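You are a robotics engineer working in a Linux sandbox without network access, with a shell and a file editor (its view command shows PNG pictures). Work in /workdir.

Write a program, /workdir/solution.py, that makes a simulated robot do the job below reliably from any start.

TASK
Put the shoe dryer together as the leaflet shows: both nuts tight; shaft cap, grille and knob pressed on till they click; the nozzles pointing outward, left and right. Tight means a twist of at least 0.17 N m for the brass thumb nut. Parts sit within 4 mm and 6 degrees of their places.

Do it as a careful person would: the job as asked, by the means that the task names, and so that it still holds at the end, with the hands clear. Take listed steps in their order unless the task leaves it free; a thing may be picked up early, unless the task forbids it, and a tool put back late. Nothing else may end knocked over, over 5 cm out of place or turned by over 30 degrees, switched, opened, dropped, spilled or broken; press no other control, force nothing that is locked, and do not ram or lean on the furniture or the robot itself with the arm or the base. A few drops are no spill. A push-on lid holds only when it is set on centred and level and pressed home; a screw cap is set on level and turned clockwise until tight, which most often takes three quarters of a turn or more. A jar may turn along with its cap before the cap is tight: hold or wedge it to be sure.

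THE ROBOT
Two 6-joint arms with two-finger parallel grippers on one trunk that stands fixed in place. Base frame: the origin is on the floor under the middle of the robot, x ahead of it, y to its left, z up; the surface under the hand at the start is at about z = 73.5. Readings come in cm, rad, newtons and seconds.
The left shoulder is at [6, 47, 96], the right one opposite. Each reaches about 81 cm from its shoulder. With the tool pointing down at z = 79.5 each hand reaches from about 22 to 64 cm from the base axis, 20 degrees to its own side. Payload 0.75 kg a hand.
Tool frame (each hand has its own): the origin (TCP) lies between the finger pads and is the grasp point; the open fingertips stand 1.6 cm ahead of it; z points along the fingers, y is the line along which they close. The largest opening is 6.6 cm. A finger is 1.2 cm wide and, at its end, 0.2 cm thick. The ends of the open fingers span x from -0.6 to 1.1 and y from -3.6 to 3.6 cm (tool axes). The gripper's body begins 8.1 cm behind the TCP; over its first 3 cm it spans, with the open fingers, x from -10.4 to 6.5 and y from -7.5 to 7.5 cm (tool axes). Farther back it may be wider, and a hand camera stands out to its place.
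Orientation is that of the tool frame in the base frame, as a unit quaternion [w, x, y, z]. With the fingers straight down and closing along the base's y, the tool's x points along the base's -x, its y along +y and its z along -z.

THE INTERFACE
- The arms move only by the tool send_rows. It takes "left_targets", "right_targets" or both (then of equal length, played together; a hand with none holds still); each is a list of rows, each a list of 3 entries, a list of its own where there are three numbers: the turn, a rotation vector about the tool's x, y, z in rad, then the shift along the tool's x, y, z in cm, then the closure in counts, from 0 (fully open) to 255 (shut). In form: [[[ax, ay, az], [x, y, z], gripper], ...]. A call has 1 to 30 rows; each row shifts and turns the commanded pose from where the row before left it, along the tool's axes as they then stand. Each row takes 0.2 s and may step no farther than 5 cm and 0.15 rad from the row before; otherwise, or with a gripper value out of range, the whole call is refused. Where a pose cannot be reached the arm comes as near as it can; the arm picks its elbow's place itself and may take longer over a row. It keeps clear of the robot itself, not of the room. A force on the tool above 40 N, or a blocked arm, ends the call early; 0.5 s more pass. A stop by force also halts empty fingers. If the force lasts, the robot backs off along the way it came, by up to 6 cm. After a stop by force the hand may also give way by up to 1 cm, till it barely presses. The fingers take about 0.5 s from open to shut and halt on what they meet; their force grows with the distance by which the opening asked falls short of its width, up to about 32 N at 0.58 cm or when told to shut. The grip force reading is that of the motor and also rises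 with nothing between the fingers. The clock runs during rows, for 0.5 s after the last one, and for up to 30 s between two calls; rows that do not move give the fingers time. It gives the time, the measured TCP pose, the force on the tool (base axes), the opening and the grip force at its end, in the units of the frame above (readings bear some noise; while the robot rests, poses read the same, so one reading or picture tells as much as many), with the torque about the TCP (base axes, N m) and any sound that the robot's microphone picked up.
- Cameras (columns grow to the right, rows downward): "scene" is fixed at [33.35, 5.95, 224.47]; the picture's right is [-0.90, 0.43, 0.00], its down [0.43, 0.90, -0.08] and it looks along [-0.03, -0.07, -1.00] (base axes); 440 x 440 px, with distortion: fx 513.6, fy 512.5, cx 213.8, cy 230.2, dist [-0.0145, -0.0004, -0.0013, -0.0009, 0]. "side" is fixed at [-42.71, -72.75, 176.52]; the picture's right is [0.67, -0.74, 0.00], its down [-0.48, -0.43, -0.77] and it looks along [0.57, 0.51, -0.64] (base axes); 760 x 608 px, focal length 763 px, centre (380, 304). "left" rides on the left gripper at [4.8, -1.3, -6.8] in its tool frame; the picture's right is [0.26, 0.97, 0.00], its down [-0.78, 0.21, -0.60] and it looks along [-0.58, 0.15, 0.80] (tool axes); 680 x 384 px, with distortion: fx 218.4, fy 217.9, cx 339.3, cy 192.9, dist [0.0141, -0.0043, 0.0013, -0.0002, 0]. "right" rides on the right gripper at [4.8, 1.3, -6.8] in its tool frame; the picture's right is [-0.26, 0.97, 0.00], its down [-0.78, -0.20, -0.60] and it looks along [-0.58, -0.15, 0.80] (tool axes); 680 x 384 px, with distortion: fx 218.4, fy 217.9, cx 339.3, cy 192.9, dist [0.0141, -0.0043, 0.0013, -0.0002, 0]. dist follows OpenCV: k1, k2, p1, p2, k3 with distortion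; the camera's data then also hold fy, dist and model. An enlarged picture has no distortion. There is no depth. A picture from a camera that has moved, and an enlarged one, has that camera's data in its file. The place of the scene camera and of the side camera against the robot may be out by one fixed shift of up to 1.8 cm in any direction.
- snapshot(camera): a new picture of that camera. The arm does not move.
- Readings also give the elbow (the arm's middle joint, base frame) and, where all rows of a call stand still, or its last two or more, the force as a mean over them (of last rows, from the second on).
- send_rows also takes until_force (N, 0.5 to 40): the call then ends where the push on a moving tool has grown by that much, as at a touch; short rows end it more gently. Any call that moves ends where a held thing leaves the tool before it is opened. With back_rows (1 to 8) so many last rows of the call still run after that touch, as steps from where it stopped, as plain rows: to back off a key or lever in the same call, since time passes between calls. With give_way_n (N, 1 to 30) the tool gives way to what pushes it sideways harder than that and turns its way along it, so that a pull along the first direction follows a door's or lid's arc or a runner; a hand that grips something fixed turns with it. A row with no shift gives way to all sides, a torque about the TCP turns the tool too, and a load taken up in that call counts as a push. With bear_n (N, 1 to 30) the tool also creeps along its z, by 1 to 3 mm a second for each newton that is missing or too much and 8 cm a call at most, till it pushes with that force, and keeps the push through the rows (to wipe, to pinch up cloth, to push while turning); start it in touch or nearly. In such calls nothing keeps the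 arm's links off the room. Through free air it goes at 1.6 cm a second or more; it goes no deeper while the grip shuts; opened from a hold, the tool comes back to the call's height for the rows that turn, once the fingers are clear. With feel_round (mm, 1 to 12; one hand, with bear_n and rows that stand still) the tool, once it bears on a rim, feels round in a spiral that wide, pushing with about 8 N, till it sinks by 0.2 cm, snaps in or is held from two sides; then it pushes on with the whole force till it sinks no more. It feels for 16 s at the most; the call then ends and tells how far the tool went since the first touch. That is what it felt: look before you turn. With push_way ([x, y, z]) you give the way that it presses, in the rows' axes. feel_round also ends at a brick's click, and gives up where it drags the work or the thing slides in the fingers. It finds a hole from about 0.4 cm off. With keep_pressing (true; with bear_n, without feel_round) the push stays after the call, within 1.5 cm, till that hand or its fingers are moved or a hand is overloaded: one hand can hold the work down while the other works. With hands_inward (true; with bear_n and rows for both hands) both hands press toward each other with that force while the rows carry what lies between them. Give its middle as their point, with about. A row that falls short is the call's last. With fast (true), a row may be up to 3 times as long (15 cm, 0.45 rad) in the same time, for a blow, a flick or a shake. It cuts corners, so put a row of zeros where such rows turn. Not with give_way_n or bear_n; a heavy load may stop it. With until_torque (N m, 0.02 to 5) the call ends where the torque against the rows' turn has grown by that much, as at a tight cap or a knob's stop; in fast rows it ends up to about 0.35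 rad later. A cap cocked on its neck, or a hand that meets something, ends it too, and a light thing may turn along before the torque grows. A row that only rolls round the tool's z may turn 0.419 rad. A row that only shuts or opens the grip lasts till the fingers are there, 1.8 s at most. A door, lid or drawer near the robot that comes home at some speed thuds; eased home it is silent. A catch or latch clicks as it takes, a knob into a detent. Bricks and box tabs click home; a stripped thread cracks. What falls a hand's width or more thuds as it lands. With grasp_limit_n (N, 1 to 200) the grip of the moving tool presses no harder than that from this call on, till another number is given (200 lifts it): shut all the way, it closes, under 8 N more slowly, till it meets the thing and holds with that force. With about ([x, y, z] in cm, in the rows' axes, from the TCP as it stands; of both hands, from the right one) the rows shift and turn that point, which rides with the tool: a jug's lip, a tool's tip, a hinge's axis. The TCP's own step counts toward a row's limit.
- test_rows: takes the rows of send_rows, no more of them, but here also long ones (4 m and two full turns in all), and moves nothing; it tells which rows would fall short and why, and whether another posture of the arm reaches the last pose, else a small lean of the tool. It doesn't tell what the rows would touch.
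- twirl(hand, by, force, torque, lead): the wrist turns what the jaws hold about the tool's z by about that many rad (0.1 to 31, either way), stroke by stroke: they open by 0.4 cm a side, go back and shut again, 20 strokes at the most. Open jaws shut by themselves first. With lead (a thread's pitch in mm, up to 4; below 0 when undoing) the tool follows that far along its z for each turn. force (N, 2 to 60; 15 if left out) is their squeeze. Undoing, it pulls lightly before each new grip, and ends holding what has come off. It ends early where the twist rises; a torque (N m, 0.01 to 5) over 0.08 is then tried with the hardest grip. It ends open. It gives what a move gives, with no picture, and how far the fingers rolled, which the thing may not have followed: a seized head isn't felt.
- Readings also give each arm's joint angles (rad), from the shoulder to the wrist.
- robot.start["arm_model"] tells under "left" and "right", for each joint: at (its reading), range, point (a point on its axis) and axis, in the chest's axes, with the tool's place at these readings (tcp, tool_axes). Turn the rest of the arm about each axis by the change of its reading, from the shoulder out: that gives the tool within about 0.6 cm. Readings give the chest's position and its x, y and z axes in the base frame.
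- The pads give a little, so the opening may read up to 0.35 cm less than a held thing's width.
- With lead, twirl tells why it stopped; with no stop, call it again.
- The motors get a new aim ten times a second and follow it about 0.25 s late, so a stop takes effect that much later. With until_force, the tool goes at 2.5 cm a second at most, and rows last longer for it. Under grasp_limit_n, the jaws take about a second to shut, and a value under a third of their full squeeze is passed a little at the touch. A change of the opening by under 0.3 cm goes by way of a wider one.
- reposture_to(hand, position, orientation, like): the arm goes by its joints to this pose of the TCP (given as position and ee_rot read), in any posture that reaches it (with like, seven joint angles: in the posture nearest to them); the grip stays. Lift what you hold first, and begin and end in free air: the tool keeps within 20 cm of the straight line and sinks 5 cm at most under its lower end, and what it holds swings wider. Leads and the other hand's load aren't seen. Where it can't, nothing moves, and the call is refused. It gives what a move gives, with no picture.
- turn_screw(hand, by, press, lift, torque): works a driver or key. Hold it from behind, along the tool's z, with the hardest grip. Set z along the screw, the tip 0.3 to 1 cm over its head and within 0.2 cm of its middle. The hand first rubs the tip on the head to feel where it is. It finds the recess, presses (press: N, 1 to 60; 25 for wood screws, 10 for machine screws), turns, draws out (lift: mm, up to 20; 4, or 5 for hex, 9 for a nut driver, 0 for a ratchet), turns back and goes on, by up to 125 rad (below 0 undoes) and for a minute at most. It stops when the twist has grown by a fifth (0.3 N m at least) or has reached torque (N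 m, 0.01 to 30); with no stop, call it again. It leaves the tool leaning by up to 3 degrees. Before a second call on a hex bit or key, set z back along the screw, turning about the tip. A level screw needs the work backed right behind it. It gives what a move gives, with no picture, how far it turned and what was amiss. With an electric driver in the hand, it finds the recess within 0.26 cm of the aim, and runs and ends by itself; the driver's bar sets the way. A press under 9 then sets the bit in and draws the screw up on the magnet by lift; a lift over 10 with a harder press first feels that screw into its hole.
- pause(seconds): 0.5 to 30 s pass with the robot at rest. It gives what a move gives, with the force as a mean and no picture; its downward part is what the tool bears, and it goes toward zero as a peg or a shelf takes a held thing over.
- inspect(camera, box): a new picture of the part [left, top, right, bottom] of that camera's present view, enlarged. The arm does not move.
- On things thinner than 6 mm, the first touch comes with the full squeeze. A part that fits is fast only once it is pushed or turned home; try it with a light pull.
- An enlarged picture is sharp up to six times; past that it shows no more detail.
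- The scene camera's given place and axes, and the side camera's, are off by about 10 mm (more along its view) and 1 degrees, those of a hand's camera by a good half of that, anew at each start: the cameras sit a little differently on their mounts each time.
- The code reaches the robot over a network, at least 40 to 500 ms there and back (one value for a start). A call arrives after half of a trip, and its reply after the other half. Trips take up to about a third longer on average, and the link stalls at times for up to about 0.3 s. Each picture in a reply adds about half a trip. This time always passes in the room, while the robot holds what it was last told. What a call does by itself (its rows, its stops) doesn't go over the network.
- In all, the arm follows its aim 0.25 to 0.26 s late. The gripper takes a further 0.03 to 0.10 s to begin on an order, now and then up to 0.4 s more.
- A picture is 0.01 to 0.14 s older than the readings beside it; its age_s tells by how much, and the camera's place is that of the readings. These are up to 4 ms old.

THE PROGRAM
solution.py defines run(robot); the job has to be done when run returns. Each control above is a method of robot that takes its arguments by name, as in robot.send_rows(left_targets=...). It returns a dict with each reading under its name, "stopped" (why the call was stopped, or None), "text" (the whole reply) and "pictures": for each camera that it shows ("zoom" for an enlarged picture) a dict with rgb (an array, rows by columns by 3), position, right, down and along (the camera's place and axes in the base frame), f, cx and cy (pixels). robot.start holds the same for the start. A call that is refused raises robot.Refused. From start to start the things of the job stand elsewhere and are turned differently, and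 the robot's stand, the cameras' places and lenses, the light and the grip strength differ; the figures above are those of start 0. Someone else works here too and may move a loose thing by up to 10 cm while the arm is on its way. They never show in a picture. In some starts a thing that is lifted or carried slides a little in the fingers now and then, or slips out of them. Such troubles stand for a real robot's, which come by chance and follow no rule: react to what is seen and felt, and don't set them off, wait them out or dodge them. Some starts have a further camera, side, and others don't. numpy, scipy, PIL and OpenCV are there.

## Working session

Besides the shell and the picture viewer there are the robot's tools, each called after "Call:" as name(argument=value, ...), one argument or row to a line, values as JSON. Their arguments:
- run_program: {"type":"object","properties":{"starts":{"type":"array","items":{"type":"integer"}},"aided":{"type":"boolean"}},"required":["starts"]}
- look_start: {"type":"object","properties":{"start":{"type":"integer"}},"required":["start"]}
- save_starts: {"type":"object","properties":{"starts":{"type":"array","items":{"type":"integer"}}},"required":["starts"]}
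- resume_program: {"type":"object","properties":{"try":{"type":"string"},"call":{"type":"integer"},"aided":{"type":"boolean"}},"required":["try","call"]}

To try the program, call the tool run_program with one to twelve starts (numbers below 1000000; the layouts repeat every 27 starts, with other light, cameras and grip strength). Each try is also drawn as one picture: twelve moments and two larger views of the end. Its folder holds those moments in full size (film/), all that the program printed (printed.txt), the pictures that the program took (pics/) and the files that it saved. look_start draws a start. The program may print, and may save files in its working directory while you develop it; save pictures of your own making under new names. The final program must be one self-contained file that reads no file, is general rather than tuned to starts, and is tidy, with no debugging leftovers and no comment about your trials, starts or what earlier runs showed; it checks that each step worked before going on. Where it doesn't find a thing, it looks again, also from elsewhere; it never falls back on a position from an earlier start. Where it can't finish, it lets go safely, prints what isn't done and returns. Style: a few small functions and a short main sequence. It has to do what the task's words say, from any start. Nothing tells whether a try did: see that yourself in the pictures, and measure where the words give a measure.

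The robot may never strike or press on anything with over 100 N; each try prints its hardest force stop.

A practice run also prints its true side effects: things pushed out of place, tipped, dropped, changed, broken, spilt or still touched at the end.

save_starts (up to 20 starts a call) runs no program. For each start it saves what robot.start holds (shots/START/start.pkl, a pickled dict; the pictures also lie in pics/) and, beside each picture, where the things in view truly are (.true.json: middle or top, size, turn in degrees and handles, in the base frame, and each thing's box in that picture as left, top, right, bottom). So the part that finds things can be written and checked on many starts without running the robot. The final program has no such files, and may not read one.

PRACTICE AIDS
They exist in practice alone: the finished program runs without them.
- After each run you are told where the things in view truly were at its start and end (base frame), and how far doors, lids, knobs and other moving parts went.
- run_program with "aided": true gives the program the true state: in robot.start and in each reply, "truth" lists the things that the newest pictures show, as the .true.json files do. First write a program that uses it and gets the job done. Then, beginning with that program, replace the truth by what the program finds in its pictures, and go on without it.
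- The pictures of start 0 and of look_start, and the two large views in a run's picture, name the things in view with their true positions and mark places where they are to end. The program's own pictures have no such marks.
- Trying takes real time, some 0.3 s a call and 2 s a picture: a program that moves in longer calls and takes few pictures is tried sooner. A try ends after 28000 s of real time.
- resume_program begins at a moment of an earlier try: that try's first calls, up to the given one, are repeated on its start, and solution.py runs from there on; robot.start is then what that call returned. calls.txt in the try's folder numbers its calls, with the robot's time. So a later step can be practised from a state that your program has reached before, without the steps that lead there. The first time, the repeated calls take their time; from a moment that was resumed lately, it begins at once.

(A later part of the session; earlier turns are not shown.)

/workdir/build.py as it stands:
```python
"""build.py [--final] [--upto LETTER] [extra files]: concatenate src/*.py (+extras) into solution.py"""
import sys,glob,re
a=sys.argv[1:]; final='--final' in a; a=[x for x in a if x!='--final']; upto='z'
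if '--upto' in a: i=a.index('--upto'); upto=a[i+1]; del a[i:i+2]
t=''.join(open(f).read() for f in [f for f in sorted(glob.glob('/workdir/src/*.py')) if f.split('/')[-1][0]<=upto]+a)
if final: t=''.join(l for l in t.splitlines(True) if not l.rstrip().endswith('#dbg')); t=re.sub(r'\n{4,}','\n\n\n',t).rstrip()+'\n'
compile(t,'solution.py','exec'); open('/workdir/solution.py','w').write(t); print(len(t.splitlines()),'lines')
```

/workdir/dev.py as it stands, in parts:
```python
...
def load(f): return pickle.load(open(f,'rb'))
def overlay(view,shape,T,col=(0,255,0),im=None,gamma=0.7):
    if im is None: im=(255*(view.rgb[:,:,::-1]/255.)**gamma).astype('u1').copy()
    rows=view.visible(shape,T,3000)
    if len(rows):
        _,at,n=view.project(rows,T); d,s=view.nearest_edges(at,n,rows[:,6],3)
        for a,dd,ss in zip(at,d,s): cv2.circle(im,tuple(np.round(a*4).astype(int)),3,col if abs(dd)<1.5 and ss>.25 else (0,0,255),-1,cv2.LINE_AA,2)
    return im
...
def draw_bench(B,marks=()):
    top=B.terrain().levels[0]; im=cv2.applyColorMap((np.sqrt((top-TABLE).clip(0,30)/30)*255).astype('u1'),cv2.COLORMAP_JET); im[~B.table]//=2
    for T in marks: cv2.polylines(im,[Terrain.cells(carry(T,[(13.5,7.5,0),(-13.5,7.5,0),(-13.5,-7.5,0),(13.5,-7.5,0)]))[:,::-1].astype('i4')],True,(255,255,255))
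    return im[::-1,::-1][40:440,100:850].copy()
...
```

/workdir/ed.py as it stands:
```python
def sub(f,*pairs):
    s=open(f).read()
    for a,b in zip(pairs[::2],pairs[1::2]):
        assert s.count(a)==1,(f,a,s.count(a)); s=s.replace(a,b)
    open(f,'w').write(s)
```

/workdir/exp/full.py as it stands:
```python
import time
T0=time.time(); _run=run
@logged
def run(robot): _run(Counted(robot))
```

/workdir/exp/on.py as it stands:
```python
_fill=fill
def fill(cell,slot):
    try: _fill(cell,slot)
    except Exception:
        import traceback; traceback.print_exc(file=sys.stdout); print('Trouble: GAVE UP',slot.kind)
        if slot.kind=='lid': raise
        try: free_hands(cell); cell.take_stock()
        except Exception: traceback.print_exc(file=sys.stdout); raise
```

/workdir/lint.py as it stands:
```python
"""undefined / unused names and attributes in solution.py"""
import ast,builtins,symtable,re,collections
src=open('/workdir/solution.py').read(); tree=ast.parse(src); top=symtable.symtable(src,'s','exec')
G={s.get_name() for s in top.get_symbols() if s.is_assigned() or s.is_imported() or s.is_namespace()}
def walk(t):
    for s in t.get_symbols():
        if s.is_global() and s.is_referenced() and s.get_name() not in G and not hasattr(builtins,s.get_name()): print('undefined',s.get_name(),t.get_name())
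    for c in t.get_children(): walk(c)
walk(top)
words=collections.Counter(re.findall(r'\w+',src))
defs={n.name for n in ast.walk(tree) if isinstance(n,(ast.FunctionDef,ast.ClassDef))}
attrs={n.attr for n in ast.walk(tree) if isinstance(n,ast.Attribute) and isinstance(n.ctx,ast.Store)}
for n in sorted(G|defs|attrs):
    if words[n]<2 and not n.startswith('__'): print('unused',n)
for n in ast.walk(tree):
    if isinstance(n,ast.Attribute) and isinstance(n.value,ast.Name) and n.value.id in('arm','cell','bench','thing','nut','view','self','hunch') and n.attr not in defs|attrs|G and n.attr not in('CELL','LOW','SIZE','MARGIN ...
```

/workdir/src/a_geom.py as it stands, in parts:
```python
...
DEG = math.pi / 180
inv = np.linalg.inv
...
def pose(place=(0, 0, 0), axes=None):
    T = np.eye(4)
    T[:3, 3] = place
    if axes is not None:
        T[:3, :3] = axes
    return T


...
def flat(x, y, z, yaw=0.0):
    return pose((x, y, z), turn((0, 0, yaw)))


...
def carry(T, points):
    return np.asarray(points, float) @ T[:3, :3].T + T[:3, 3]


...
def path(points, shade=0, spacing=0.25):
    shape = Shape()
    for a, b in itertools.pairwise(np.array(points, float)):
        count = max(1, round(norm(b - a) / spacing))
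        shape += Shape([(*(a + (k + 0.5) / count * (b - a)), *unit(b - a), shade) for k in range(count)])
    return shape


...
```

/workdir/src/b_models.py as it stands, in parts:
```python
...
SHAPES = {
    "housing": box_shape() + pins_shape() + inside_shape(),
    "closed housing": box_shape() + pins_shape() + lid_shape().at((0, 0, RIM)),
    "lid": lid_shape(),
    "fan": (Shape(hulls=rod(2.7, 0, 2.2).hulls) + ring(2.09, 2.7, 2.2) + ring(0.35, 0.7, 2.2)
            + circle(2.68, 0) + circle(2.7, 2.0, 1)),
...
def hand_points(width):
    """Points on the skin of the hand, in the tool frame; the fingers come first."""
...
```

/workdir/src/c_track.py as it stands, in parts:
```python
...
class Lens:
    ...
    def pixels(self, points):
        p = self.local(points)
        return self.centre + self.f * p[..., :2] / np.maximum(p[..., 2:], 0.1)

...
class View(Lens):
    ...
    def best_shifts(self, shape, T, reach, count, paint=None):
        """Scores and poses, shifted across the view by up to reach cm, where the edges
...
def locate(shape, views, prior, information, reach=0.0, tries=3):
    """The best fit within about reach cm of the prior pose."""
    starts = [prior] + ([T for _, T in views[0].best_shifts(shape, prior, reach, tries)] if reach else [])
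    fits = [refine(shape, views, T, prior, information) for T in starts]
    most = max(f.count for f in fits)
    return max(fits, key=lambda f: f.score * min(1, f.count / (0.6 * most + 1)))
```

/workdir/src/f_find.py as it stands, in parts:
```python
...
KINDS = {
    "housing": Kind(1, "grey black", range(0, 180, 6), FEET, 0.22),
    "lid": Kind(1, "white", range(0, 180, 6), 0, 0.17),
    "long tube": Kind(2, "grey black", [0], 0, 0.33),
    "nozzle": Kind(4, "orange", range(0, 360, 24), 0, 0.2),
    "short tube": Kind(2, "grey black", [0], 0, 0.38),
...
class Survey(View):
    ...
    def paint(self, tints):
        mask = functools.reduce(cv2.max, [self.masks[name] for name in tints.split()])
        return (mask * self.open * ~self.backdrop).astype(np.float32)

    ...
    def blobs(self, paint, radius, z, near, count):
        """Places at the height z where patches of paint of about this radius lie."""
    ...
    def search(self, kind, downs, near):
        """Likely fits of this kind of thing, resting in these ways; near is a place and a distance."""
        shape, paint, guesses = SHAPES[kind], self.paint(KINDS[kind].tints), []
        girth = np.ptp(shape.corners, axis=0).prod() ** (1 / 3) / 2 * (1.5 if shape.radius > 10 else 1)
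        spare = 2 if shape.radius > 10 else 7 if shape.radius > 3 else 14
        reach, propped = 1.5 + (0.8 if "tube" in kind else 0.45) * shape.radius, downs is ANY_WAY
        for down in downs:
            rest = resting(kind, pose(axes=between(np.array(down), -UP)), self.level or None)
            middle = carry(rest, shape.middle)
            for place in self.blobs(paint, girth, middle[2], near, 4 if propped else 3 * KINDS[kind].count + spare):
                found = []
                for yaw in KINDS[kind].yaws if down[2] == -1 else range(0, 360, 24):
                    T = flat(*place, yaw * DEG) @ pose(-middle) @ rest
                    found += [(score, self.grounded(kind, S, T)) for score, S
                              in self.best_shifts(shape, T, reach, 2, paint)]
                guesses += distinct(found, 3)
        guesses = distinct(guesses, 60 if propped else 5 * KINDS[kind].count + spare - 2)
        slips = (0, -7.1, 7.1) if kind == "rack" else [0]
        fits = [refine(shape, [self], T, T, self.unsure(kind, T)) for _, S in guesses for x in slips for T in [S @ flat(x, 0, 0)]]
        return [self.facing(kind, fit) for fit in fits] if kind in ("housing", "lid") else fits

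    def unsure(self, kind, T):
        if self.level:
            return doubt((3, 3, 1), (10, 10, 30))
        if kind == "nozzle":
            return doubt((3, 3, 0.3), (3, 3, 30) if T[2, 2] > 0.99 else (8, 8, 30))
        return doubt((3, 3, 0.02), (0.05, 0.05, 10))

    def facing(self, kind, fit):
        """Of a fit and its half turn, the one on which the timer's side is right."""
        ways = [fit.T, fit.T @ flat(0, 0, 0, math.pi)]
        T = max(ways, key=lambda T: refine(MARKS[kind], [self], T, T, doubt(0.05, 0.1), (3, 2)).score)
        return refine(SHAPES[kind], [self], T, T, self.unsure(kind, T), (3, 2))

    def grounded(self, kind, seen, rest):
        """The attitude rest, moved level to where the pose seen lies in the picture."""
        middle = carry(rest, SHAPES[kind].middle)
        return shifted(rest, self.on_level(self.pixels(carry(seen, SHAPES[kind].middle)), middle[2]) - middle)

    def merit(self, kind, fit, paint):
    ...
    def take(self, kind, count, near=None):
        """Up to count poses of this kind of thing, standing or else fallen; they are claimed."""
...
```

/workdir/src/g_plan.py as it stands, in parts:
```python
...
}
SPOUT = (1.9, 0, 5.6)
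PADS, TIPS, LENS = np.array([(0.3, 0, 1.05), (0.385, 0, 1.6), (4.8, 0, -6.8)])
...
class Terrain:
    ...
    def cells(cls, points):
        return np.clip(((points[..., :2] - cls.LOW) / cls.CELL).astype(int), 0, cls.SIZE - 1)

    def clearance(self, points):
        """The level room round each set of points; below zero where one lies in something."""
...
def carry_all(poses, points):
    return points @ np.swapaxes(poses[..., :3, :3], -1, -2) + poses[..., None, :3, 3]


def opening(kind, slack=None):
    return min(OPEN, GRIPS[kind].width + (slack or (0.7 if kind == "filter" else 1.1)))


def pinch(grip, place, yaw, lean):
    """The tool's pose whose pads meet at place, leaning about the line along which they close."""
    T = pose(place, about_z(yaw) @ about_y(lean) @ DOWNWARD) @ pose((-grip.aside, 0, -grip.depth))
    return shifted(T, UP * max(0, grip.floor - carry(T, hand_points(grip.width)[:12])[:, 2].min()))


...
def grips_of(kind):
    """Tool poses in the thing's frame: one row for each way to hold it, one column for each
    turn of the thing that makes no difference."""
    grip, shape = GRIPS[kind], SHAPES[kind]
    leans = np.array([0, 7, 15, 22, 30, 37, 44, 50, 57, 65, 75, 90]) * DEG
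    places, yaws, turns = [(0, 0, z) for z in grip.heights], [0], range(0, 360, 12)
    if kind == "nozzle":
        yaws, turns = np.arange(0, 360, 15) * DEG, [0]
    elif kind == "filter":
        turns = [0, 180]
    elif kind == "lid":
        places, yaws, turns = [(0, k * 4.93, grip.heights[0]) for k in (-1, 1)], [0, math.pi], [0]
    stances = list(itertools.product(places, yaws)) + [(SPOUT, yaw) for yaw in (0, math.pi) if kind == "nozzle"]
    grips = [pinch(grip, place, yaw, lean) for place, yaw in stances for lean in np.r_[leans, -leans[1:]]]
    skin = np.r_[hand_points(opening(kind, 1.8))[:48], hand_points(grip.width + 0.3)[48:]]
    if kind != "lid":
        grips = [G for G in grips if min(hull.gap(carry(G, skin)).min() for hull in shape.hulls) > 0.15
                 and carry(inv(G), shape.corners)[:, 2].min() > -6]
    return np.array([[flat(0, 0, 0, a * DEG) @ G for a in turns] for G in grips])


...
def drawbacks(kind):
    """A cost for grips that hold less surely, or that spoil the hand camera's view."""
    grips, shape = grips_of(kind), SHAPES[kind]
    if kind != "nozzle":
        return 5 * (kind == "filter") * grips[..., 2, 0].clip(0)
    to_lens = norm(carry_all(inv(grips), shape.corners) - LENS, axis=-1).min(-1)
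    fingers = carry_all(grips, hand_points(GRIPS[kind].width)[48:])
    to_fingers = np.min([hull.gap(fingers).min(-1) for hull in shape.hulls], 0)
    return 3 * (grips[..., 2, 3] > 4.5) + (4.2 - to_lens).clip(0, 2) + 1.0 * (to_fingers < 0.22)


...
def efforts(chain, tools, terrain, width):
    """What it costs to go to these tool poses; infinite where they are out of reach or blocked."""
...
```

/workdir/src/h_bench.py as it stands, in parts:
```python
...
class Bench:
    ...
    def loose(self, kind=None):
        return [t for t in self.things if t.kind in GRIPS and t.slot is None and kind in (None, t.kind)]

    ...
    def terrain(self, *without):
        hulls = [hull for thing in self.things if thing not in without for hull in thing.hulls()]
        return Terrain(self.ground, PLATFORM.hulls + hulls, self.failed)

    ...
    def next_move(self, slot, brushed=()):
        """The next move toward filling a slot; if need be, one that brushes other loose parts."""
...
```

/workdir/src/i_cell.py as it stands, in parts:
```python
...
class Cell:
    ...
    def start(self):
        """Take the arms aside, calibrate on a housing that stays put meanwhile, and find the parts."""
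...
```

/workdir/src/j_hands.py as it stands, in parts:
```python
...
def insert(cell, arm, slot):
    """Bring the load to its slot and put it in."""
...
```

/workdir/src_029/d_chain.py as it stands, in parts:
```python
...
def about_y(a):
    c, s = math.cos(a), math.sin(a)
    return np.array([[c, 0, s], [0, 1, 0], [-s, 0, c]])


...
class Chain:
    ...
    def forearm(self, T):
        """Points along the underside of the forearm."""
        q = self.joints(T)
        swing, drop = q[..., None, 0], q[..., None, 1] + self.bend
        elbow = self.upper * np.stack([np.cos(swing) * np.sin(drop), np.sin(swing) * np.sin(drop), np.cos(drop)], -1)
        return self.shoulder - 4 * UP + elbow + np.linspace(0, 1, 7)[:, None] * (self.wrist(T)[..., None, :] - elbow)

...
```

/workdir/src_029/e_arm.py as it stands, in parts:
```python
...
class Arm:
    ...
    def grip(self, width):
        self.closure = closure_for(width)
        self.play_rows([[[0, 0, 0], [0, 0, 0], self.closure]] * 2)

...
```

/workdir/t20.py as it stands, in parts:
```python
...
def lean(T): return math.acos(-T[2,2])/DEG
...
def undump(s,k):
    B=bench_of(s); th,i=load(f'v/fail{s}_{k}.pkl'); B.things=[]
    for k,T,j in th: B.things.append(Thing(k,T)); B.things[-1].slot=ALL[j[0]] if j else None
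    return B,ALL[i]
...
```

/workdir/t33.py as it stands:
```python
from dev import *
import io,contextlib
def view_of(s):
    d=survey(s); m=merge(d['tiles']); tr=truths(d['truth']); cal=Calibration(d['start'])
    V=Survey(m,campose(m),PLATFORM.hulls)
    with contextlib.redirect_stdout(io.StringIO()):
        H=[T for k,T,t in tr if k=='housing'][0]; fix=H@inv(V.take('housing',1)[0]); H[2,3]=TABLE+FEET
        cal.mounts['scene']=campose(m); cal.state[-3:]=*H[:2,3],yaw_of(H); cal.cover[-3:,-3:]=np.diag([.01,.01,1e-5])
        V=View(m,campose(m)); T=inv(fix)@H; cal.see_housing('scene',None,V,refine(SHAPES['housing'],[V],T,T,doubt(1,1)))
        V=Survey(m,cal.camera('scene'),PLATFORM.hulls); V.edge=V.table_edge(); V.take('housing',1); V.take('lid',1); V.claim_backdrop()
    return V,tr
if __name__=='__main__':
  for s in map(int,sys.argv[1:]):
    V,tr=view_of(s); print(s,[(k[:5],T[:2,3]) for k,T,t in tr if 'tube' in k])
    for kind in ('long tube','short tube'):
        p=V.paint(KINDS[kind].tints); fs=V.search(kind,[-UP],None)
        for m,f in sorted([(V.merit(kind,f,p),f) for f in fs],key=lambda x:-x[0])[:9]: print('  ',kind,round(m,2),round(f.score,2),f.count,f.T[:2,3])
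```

```bash
cd /workdir && cat > t34.py <<'E'
from t33 import *
V,tr=view_of(22); k='long tube'; p=V.paint(KINDS[k].tints); sh=SHAPES[k]
print(V.pixels(np.array([52.2,-62,73.5])),V.size)
for b in V.blobs(p,2.7,80.6,None,13): print(b)
T=flat(52.2,-62,73.5); f=locate(sh,[V],T,V.unsure(k,T),2); print(f.score,f.count,f.T[:3,3],V.merit(k,f,p))
for sc,S in V.best_shifts(sh,flat(52,-60,73.5),7,4,p): print(sc,V.grounded(k,S,T)[:3,3])
im=overlay(V,sh,f.T); im[p>0]=im[p>0]//2+np.array([100,0,0],'u1'); im[V.backdrop]//=2
cv2.imwrite('v/a.png',im[:660,:800])
E
rm -f v/a.png; python t34.py
```

```text
[162.86 540.88] [1320 1320]
[ 27.9 -23.2  80.6]
[22.3  1.6 80.6]
[ 55.5 -23.2  80.6]
[ 53.9 -30.   80.6]
[ 36.3 -18.   80.6]
[22.3 24.8 80.6]
[ 53.5 -33.6  80.6]
[ 53.1 -44.   80.6]
[21.9  7.2 80.6]
[21.9 11.2 80.6]
[21.9 16.  80.6]
[21.9 28.4 80.6]
[ 34.7 -21.6  80.6]
0.6761085173470657 286 [ 51.92 -62.29  73.5 ] 0.6761085173470657
0.90154505 [ 51.96 -62.29  73.5 ]
0.3503087 [ 49.99 -73.22  73.5 ]
0.2859162 [ 52.24 -47.17  73.5 ]
0.21107745 [ 53.66 -49.57  73.5 ]
```

View /workdir/v/a.png

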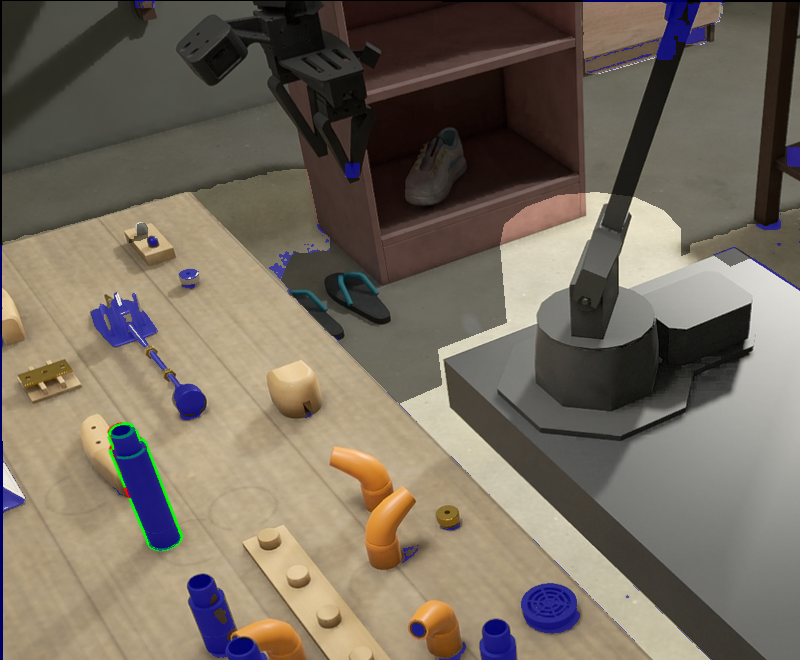

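```bash
cd /workdir && cat > /tmp/e5.py <<'E'
import sys; sys.path.insert(0,'/workdir')
from ed import sub
sub('src/f_find.py','else 7 if shape.radius > 3 else 14','else 7 if kind in ("nozzle", "filter") else 18',
'''        return [self.facing(kind, fit) for fit in fits] if''','''        for fit in fits:
            fit.score *= 0.8 if propped else 1
        return [self.facing(kind, fit) for fit in fits] if''')
E
python /tmp/e5.py
(time python t18.py 2 22 ) > /tmp/a0.txt 2>&1 & (time python t18.py 14 13) > /tmp/a1.txt 2>&1; wait; cat /tmp/a0.txt /tmp/a1.txt | grep -v "found [^nls]"| cut -c1-200
(time python t20.py 1 2 7 9 11 13 14) > /tmp/a0.txt 2>&1 & (time python t20.py 16 19 21 22 25 26 3) > /tmp/a1.txt 2>&1; wait; cat /tmp/a0.txt /tmp/a1.txt
```

```text
2 22 ['nut 0.78', 'nut 0.78', 'knob 0.78', 'rack 0.54'] []
BAD [('filter', [34.1, 29.5], np.float64(4.3))] 
  found lid 0.62 [51.   18.28 73.5 ] 1.0
  found long tube 0.58 [ 51.92 -62.29  73.5 ] 1.0
  found long tube 0.56 [ 54.41 -28.44  73.5 ] 1.0
  found nozzle 0.59 [ 35.48 -31.28  73.46] 1.0
  found nozzle 0.58 [ 34.22 -45.75  73.37] 1.0
  found nozzle 0.54 [ 49.11 -37.8   73.48] 1.0
  found nozzle 0.46 [ 30.45 -53.56  73.51] 1.0
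  found short tube 0.63 [ 33.82 -23.12  73.5 ] 1.0
  found short tube 0.58 [ 52.98 -44.53  73.5 ] 1.0
  found nut 0.68 [22.66 15.11 73.5 ] 1.0
  found nut 0.63 [ 26.08 -46.45  73.5 ] 1.0

22 20 ['nut 0.68', 'nut 0.63', 'knob 0.46', 'rack 0.51'] ['filter']

real	1m41.921s
user	1m39.636s
sys	0m0.984s
BAD [('nozzle', [65.5, -39.6], 'tilt')] 
  found lid 0.59 [54.58 19.98 73.49] 1.0
  found long tube 0.6 [ 66.23 -26.22  73.5 ] 1.0
  found long tube 0.55 [ 72.82 -43.68  73.5 ] 1.0
  found nozzle 0.67 [ 39.43 -33.9   73.42] 1.0
  found nozzle 0.64 [ 44.34 -44.64  73.45] 1.0
  found nozzle 0.63 [ 34.3  -42.54  73.45] 1.0
  found nozzle 0.44 [ 65.46 -35.52  76.07] -0.22
  found short tube 0.59 [ 58.87 -31.07  73.5 ] 1.0
  found short tube 0.57 [ 29.43 -33.7   73.5 ] 1.0
  found nut 0.8 [ 32.34 -17.3   73.5 ] 1.0
  found nut 0.72 [ 62.87 -18.08  73.5 ] 1.0

14 22 ['nut 0.8', 'nut 0.72', 'knob 0.46', 'rack 0.51'] []
13 22 ['nut 0.81', 'nut 0.81', 'knob 0.72', 'rack 0.52'] []

real	1m17.282s
user	1m13.193s
sys	0m1.067s
1: H(50,-9)->(40,-11) h=0 [14s] ~pot ~fan ~nozzle tug r4 | r0 r0 ^filter r0 l30(c15) r7 r22 l30 r0[3,3.9] l22[3,3.9] r0 r15 r15 r22 r37 r37 r22 r31 r0 r45 extra=4 33s
2: H(44,6)->(36,4) h=0 [18s] ~pot ~grille ~nozzle tug l6 | l30(c14) l0 l0 l0 l0 r0 l0 l0[3,3.9] l0[3,3.9] r15 l0 r44 r37 r44 r15 r38 r50 r2 r6 extra=3 40s
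7: H(42,1)->(34,3) h=0 [19s] tug l3 | l0 r7 l7 l7 l15 l0 l0 r15[3,3.9] l30[3,3.9] r7 r0 r37 r30 r0 l44 r46 r23 r18 FAIL:nozzle extra=0 25s
9: H(47,-5)->(31,-1) h=0 [13s] ~fan ~pot ~nut ~knob tug r5 | r0 l0 l7 l0 r0 l0 l0 r0[3,3.9] r0[3,3.9] r15 r15 r15 r30 r0 r0 r22 r19 r7 r41 extra=4 29s
11: H(49,-9)->(35,-9) h=0 [9s] ~grille ~nut ~nut ~fan tug r8 | r0 r44 ^filter r0 l15 r22 l0 l15 r0[3,3.9] r0[3,3.9] r0 r15 r15 r0 r0 r37 r21 r17 r3 r37 extra=5 29s
13: H(44,7)->(38,9) h=0 [13s] ~nut ~fan tug l3 | l0 r22 l0 l0 l7 l7 l0 l0[3,3.9] l7[3,3.9] r37 r22 r65 l30 r7 r0 l23 ^nozzle l30 r16 FAIL:nozzle extra=3 39s
14: H(48,-10)->(36,-10) h=0 [15s] ~nut ~grille ~fan tug r8 | r0 l30 ^filter r0 l15 l0 r30 l22 r0[3,3.9] r30[3,3.9] r0 ~nozzle r30 r22 r0 r30 r0 r23 r23 r3 ^nozzle r15 extra=6 34s

real	3m54.135s
user	3m46.760s
sys	0m2.675s
16: H(55,12)->(45,14) h=0 [16s] ~short tube ~cap ~fan tug l3 | l7 l0 l0 l0 l7 l7 l0 l0[3,3.9] l7[3,3.9] r44(c12) r30 ~long tube l0 l0 r57(c14) r30 l39 ^nozzle l37 ^nozzle l37 ^nozzle r57 extra=7 42s
19: H(39,6)->(39,6) h=0 [10s] l7 r22 l0 l0 l22 l22 l0 l0[3,3.9] ~short tube r30[3,3.9] r22 l0 l50 r44 r7 r0 r57 r42 r13 r12 extra=1 19s
21: H(54,-3)->(36,-1) h=0 [16s] ~nut ~cap ~fan tug l7 | l0 r0 l15 l0 l22 l0 l0 r7[6,3.9] r0[3,3.9] r0 r7 r30 r30 r0 r37 r37 r33 r2 ^nozzle r15 extra=4 30s
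22: H(46,-8)->(38,-4) h=0 [21s] ~fan tug r3 | r0 l15 l7 none:filter r15 l0 l0 l7[3,3.9] r7[3,3.9] r0 r15 r7 r30 r0 r0 r31 r15 r2 r1 extra=1 28s
25: H(59,-9)->(41,-9) h=0 [15s] ~cap ~pot ~nut ~nut ~fan tug r9 | l22(c12) r0 ^filter r0 l22(c13) l7 r0 l22 r0[3,3.9] r0[3,3.9] r0 r0 r22 r15 r37 r44 r7 r31 r1 r34 extra=6 39s
26: H(50,-4)->(42,-2) h=0 [15s] ~short tube tug r3 | l15 l15 l15 l22 l30 l22 l0 r15[3,3.9] r0[3,3.9] r7 r30 l22 r22 r30 r0 r37 r29 r3 r20 extra=1 21s
3: H(53,2)->(43,4) h=0 [8s] ~nut ~fan ~cap tug l4 | l0 l15 ^filter r22(c13) l0 l30 l0 l7 l0[3,3.9] r37[5,3.9] r22 r30 r44 r30 r22 r0 r52 r37 r42 r29 extra=4 23s

real	3m27.758s
user	3m20.738s
sys	0m1.648s
```

```bash
cd /workdir && cat > t35.py <<'E'
from t20 import *
ims=[]
for s in (7,13):
    B,slot=undump(s,'noz'); t=B.loose('nozzle')[0]; print(s,t.T[:3,3],t.T[:3,0],t.T[:3,2])
    G=grips_of('nozzle'); tools=t.T@G; ter=B.terrain(t)
    for side,ch in B.chains.items():
        c0=efforts(ch,tools,None,opening('nozzle'))[:,0]; ok=np.isfinite(c0); print(side,'reachable',ok.sum())
        if not ok.any(): continue
        skin=hand_points(opening('nozzle'))
        for i in np.argsort(c0)[:14]:
            if not ok[i]: break
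            T=tools[i,0]; pts=carry(T,skin); pts[24:,2]-=.4; top=ter.levels[1].take(ter.cells(pts)@(ter.SIZE[1],1)); bad=pts[:,2]<=top
            print('  ',round(c0[i],1),'lean',round(lean(T)),'pad',carry(G[i,0],(.38,0,.7)),'fore',ter.clearance(ch.forearm(T)),'bad',bad.sum(),skin[bad][:2].tolist() if bad.any() else '',pts[bad][:1],top[bad][:1])
    ims.append(draw_bench(B))
cv2.imwrite('v/a.png',np.hstack(ims))
E
rm -f v/a.png; python t35.py | cut -c1-220
```

```text
7 [ 71.38 -17.03  73.48] [-0.92  0.4  -0.02] [-0.    0.04  1.  ]
left reachable 0
right reachable 0
13 [ 35.49 -32.37  78.89] [ 0.17 -0.9   0.41] [-0.06 -0.43 -0.9 ]
left reachable 0
right reachable 68
   1.9 lean 65 pad [0.  0.  2.5] fore 3.6 bad 16 [[-11.0, -2.9, -14.5], [-11.0, -2.9, -12.05]] [[ 30.32 -51.6   72.55]] [73.4]
   1.9 lean 65 pad [0.  0.  1.6] fore 3.6 bad 12 [[-11.0, -2.9, -14.5], [-11.0, -2.9, -12.05]] [[ 30.37 -51.22  73.36]] [73.4]
   1.9 lean 66 pad [0.  0.  2.5] fore 3.6 bad 17 [[-11.0, -2.9, -14.5], [-11.0, -2.9, -12.05]] [[ 34.3  -52.26  72.58]] [73.4]
   1.9 lean 66 pad [1.9 0.  5.6] fore 3.6 bad 38 [[-0.5403225806451614, 2.376451612903226, 0.5], [-0.5403225806451614, 2.966774193548387, 0.5]] [[ 37.78 -36.73  73.17]] [73.4]
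   1.9 lean 66 pad [0.  0.  1.6] fore 3.6 bad 14 [[-11.0, -2.9, -14.5], [-11.0, -2.9, -12.05]] [[ 34.36 -51.88  73.4 ]] [73.4]
   2.0 lean 69 pad [0.  0.  1.6] fore 3.6 bad 16 [[-11.0, -2.9, -14.5], [-11.0, -2.9, -12.05]] [[ 38.36 -51.59  72.98]] [73.4]
   2.0 lean 69 pad [0.  0.  2.5] fore 3.6 bad 18 [[-11.0, -2.9, -14.5], [-11.0, -2.9, -12.05]] [[ 38.31 -51.97  72.17]] [73.4]
   2.0 lean 69 pad [0.  0.  2.5] fore 3.6 bad 3 [[6.7, -2.7, -8.75], [6.7, -2.7, -6.5]] [[ 41.32 -43.05  73.36]] [73.4]
   2.0 lean 69 pad [0.  0.  1.6] fore 3.6 bad 1 [[6.7, -2.7, -6.5]] [[ 40.44 -40.79  73.35]] [73.4]
   2.2 lean 73 pad [0.  0.  1.6] fore 3.6 bad 2 [[6.7, -2.7, -8.75], [6.7, -2.7, -6.5]] [[ 43.09 -40.99  73.26]] [73.4]
   2.3 lean 80 pad [0.  0.  1.6] fore 1.8 bad 29 [[-11.0, -2.9, -14.5], [-11.0, -2.9, -12.05]] [[ 30.48 -49.62  68.67]] [73.4]
   2.3 lean 80 pad [0.  0.  2.5] fore 1.2 bad 33 [[-11.0, -2.9, -14.5], [-11.0, -2.9, -12.05]] [[ 30.42 -50.01  67.86]] [73.4]
   2.3 lean 81 pad [0.  0.  1.6] fore 3.6 bad 28 [[-11.0, -2.9, -14.5], [-11.0, -2.9, -12.05]] [[ 33.56 -50.29  68.77]] [73.4]
   2.4 lean 73 pad [0.  0.  1.6] fore 3.6 bad 19 [[-11.0, -2.9, -14.5], [-11.0, -2.9, -12.05]] [[ 42.12 -50.36  72.14]] [73.4]
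```

View /workdir/v/a.png

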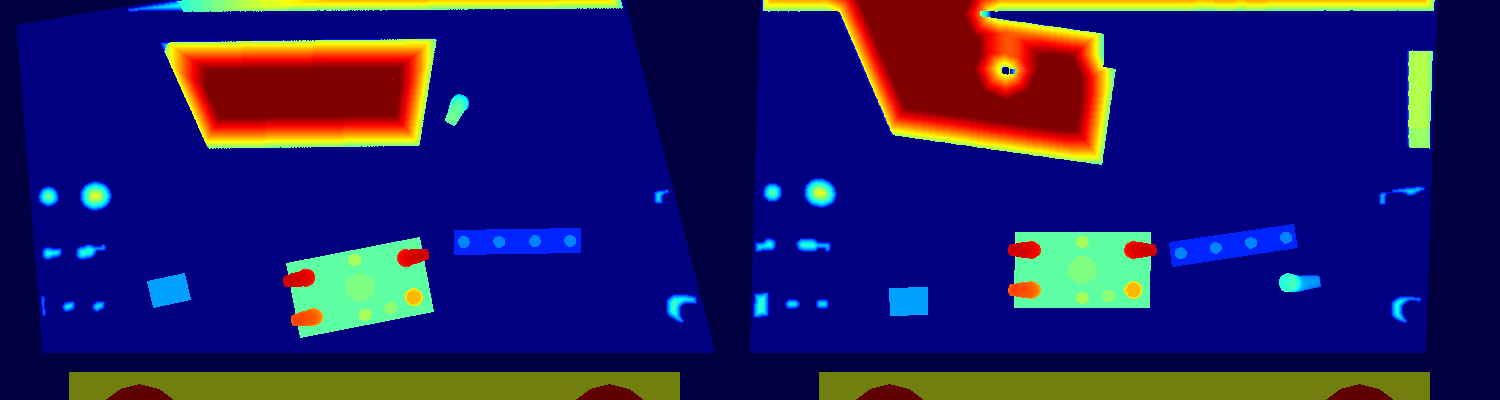

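```bash
cd /workdir && cat > /tmp/e6.py <<'E'
import sys; sys.path.insert(0,'/workdir')
from ed import sub
sub('src/g_plan.py','''    stances = list(itertools.product(places, yaws)) + [(SPOUT, yaw) for yaw in (0, math.pi) if kind == "nozzle"]
    grips = [pinch(grip, place, yaw, lean) for place, yaw in stances for lean in np.r_[leans, -leans[1:]]]
''','''    grips = [pinch(grip, place, yaw, lean) for place in places for yaw in yaws for lean in np.r_[leans, -leans[1:]]]
    if kind == "nozzle":
        grips += [pinch(grip, places[0], yaw, a * DEG) for yaw in yaws[::2] for a in range(110, 251, 20)]
        grips += [SPOUT @ pinch(grip._replace(floor=-9), (0, 0, 0), yaw, a * DEG) for yaw in yaws for a in range(-135, 136, 15)
                  if abs(a) > 25 or math.sin(yaw) ** 2 < 0.1]
''','SPOUT = (1.9, 0, 5.6)','SPOUT = pose((1.9, 0, 5.6), about_y(63 * DEG))',
'''    return 3 * (grips[..., 2, 3] > 4.5) + (4.2''','''    by_spout = carry_all(grips, PADS[None])[..., 0, 2] > 4.5
    return by_spout * (3 + 4 * abs(grips[..., 2, 1])) + (4.2''')
E
python /tmp/e6.py; python - <<'E'
from dev import *
print(len(grips_of('nozzle')), load('shots/19/start.pkl')['arm_model']['right']['range'])
E
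rm -f v/a.png; python t35.py | cut -c1-150 | grep -v "bad [1-9]"; cat > t36.py <<'E'
from t20 import *
for s in (7,13):
    B,slot=undump(s,'noz')
    for k in range(4):
        t0=time.time(); m=B.next_move(slot); print(s,m.cost,m.side,m.slot is slot,m.slot is not None,time.time()-t0)
        if m.cost==np.inf: break
        print('   lean',lean(m.pick),carry(inv(m.thing.T)@m.pick,(.38,0,.7)),m.goal[:3,3],m.goal[2,2]); m.thing.T=m.goal
        if m.slot is slot: break
E
python t36.py
```

```text
984 [[-3.05433, 3.05433], [-1.81514, 1.22173], [0.0, 0.0], [0.03491, 3.10669], [-3.05433, 3.05433], [-1.8326, 2.19911], [-3.05433, 3.05433]]
7 [ 71.38 -17.03  73.48] [-0.92  0.4  -0.02] [-0.    0.04  1.  ]
left reachable 0
right reachable 16
   2.9 lean 51 pad [1.9 0.  5.6] fore 3.6 bad 0  [] []
   2.9 lean 52 pad [1.9 0.  5.6] fore 3.6 bad 0  [] []
   3.0 lean 39 pad [1.9 0.  5.6] fore 3.6 bad 0  [] []
   3.1 lean 52 pad [1.9 0.  5.6] fore 3.6 bad 0  [] []
   3.1 lean 45 pad [1.9 0.  5.6] fore 3.6 bad 0  [] []
   3.2 lean 39 pad [1.9 0.  5.6] fore 3.6 bad 0  [] []
   3.2 lean 51 pad [1.9 0.  5.6] fore 3.6 bad 0  [] []
   3.2 lean 45 pad [1.9 0.  5.6] fore 3.6 bad 0  [] []
   3.3 lean 59 pad [1.9 0.  5.6] fore 3.6 bad 0  [] []
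   5.6 lean 38 pad [1.9 0.  5.6] fore 3.6 bad 0  [] []
   5.9 lean 69 pad [1.9 0.  5.6] fore 3.6 bad 0  [] []
   6.8 lean 64 pad [1.9 0.  5.6] fore 3.6 bad 0  [] []
   7.6 lean 38 pad [1.9 0.  5.6] fore 3.6 bad 0  [] []
   8.9 lean 50 pad [1.9 0.  5.6] fore 3.6 bad 0  [] []
13 [ 35.49 -32.37  78.89] [ 0.17 -0.9   0.41] [-0.06 -0.43 -0.9 ]
left reachable 0
right reachable 241
   0.3 lean 9 pad [0.  0.  1.6] fore 3.6 bad 0  [] []
   0.3 lean 9 pad [0.  0.  1.6] fore 3.6 bad 0  [] []
   0.5 lean 7 pad [0.  0.  1.6] fore 3.6 bad 0  [] []
   0.5 lean 16 pad [0.  0.  1.6] fore 3.6 bad 0  [] []
   0.5 lean 16 pad [0.  0.  1.6] fore 3.6 bad 0  [] []
   0.5 lean 16 pad [0.  0.  1.6] fore 3.6 bad 0  [] []
   0.5 lean 7 pad [0.  0.  1.6] fore 3.6 bad 0  [] []
   0.6 lean 19 pad [0.  0.  1.6] fore 3.6 bad 0  [] []
7 23.85916781738511 right True True 3.0369293689727783
   lean 51.951806844149274 [ 1.9 -0.   5.6] [32.51 -7.78 86.  ] 0.999999988925459
13 11.037031392684653 right False False 6.867345333099365
   lean 44.078812849167356 [-0.  -0.   1.6] [ 55.3 -40.5  75.9] -0.20701262815548788
13 6.280130501423302 right True True 0.0940101146697998
   lean 38.777373019812956 [ 0.  -0.   1.6] [33.99 -1.7  86.  ] 0.9999999862802001
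```

```bash
cd /workdir && python build.py exp/common.py exp/on.py exp/full.py && python lint.py; wc -l solution.py src/*.py; ls runs | tail -8
```

```text
2467 lines
unused START
unused brief
unused restore
  2467 solution.py
   243 src/a_geom.py
   142 src/b_models.py
   212 src/c_track.py
   160 src/d_chain.py
   195 src/e_arm.py
   201 src/f_find.py
   169 src/g_plan.py
   281 src/h_bench.py
   252 src/i_cell.py
   387 src/j_hands.py
   155 src/k_job.py
  4864 total
028_start27
028_start31
028_start46
028_start53
029_start28
029_start31
029_start46
029_start47
```

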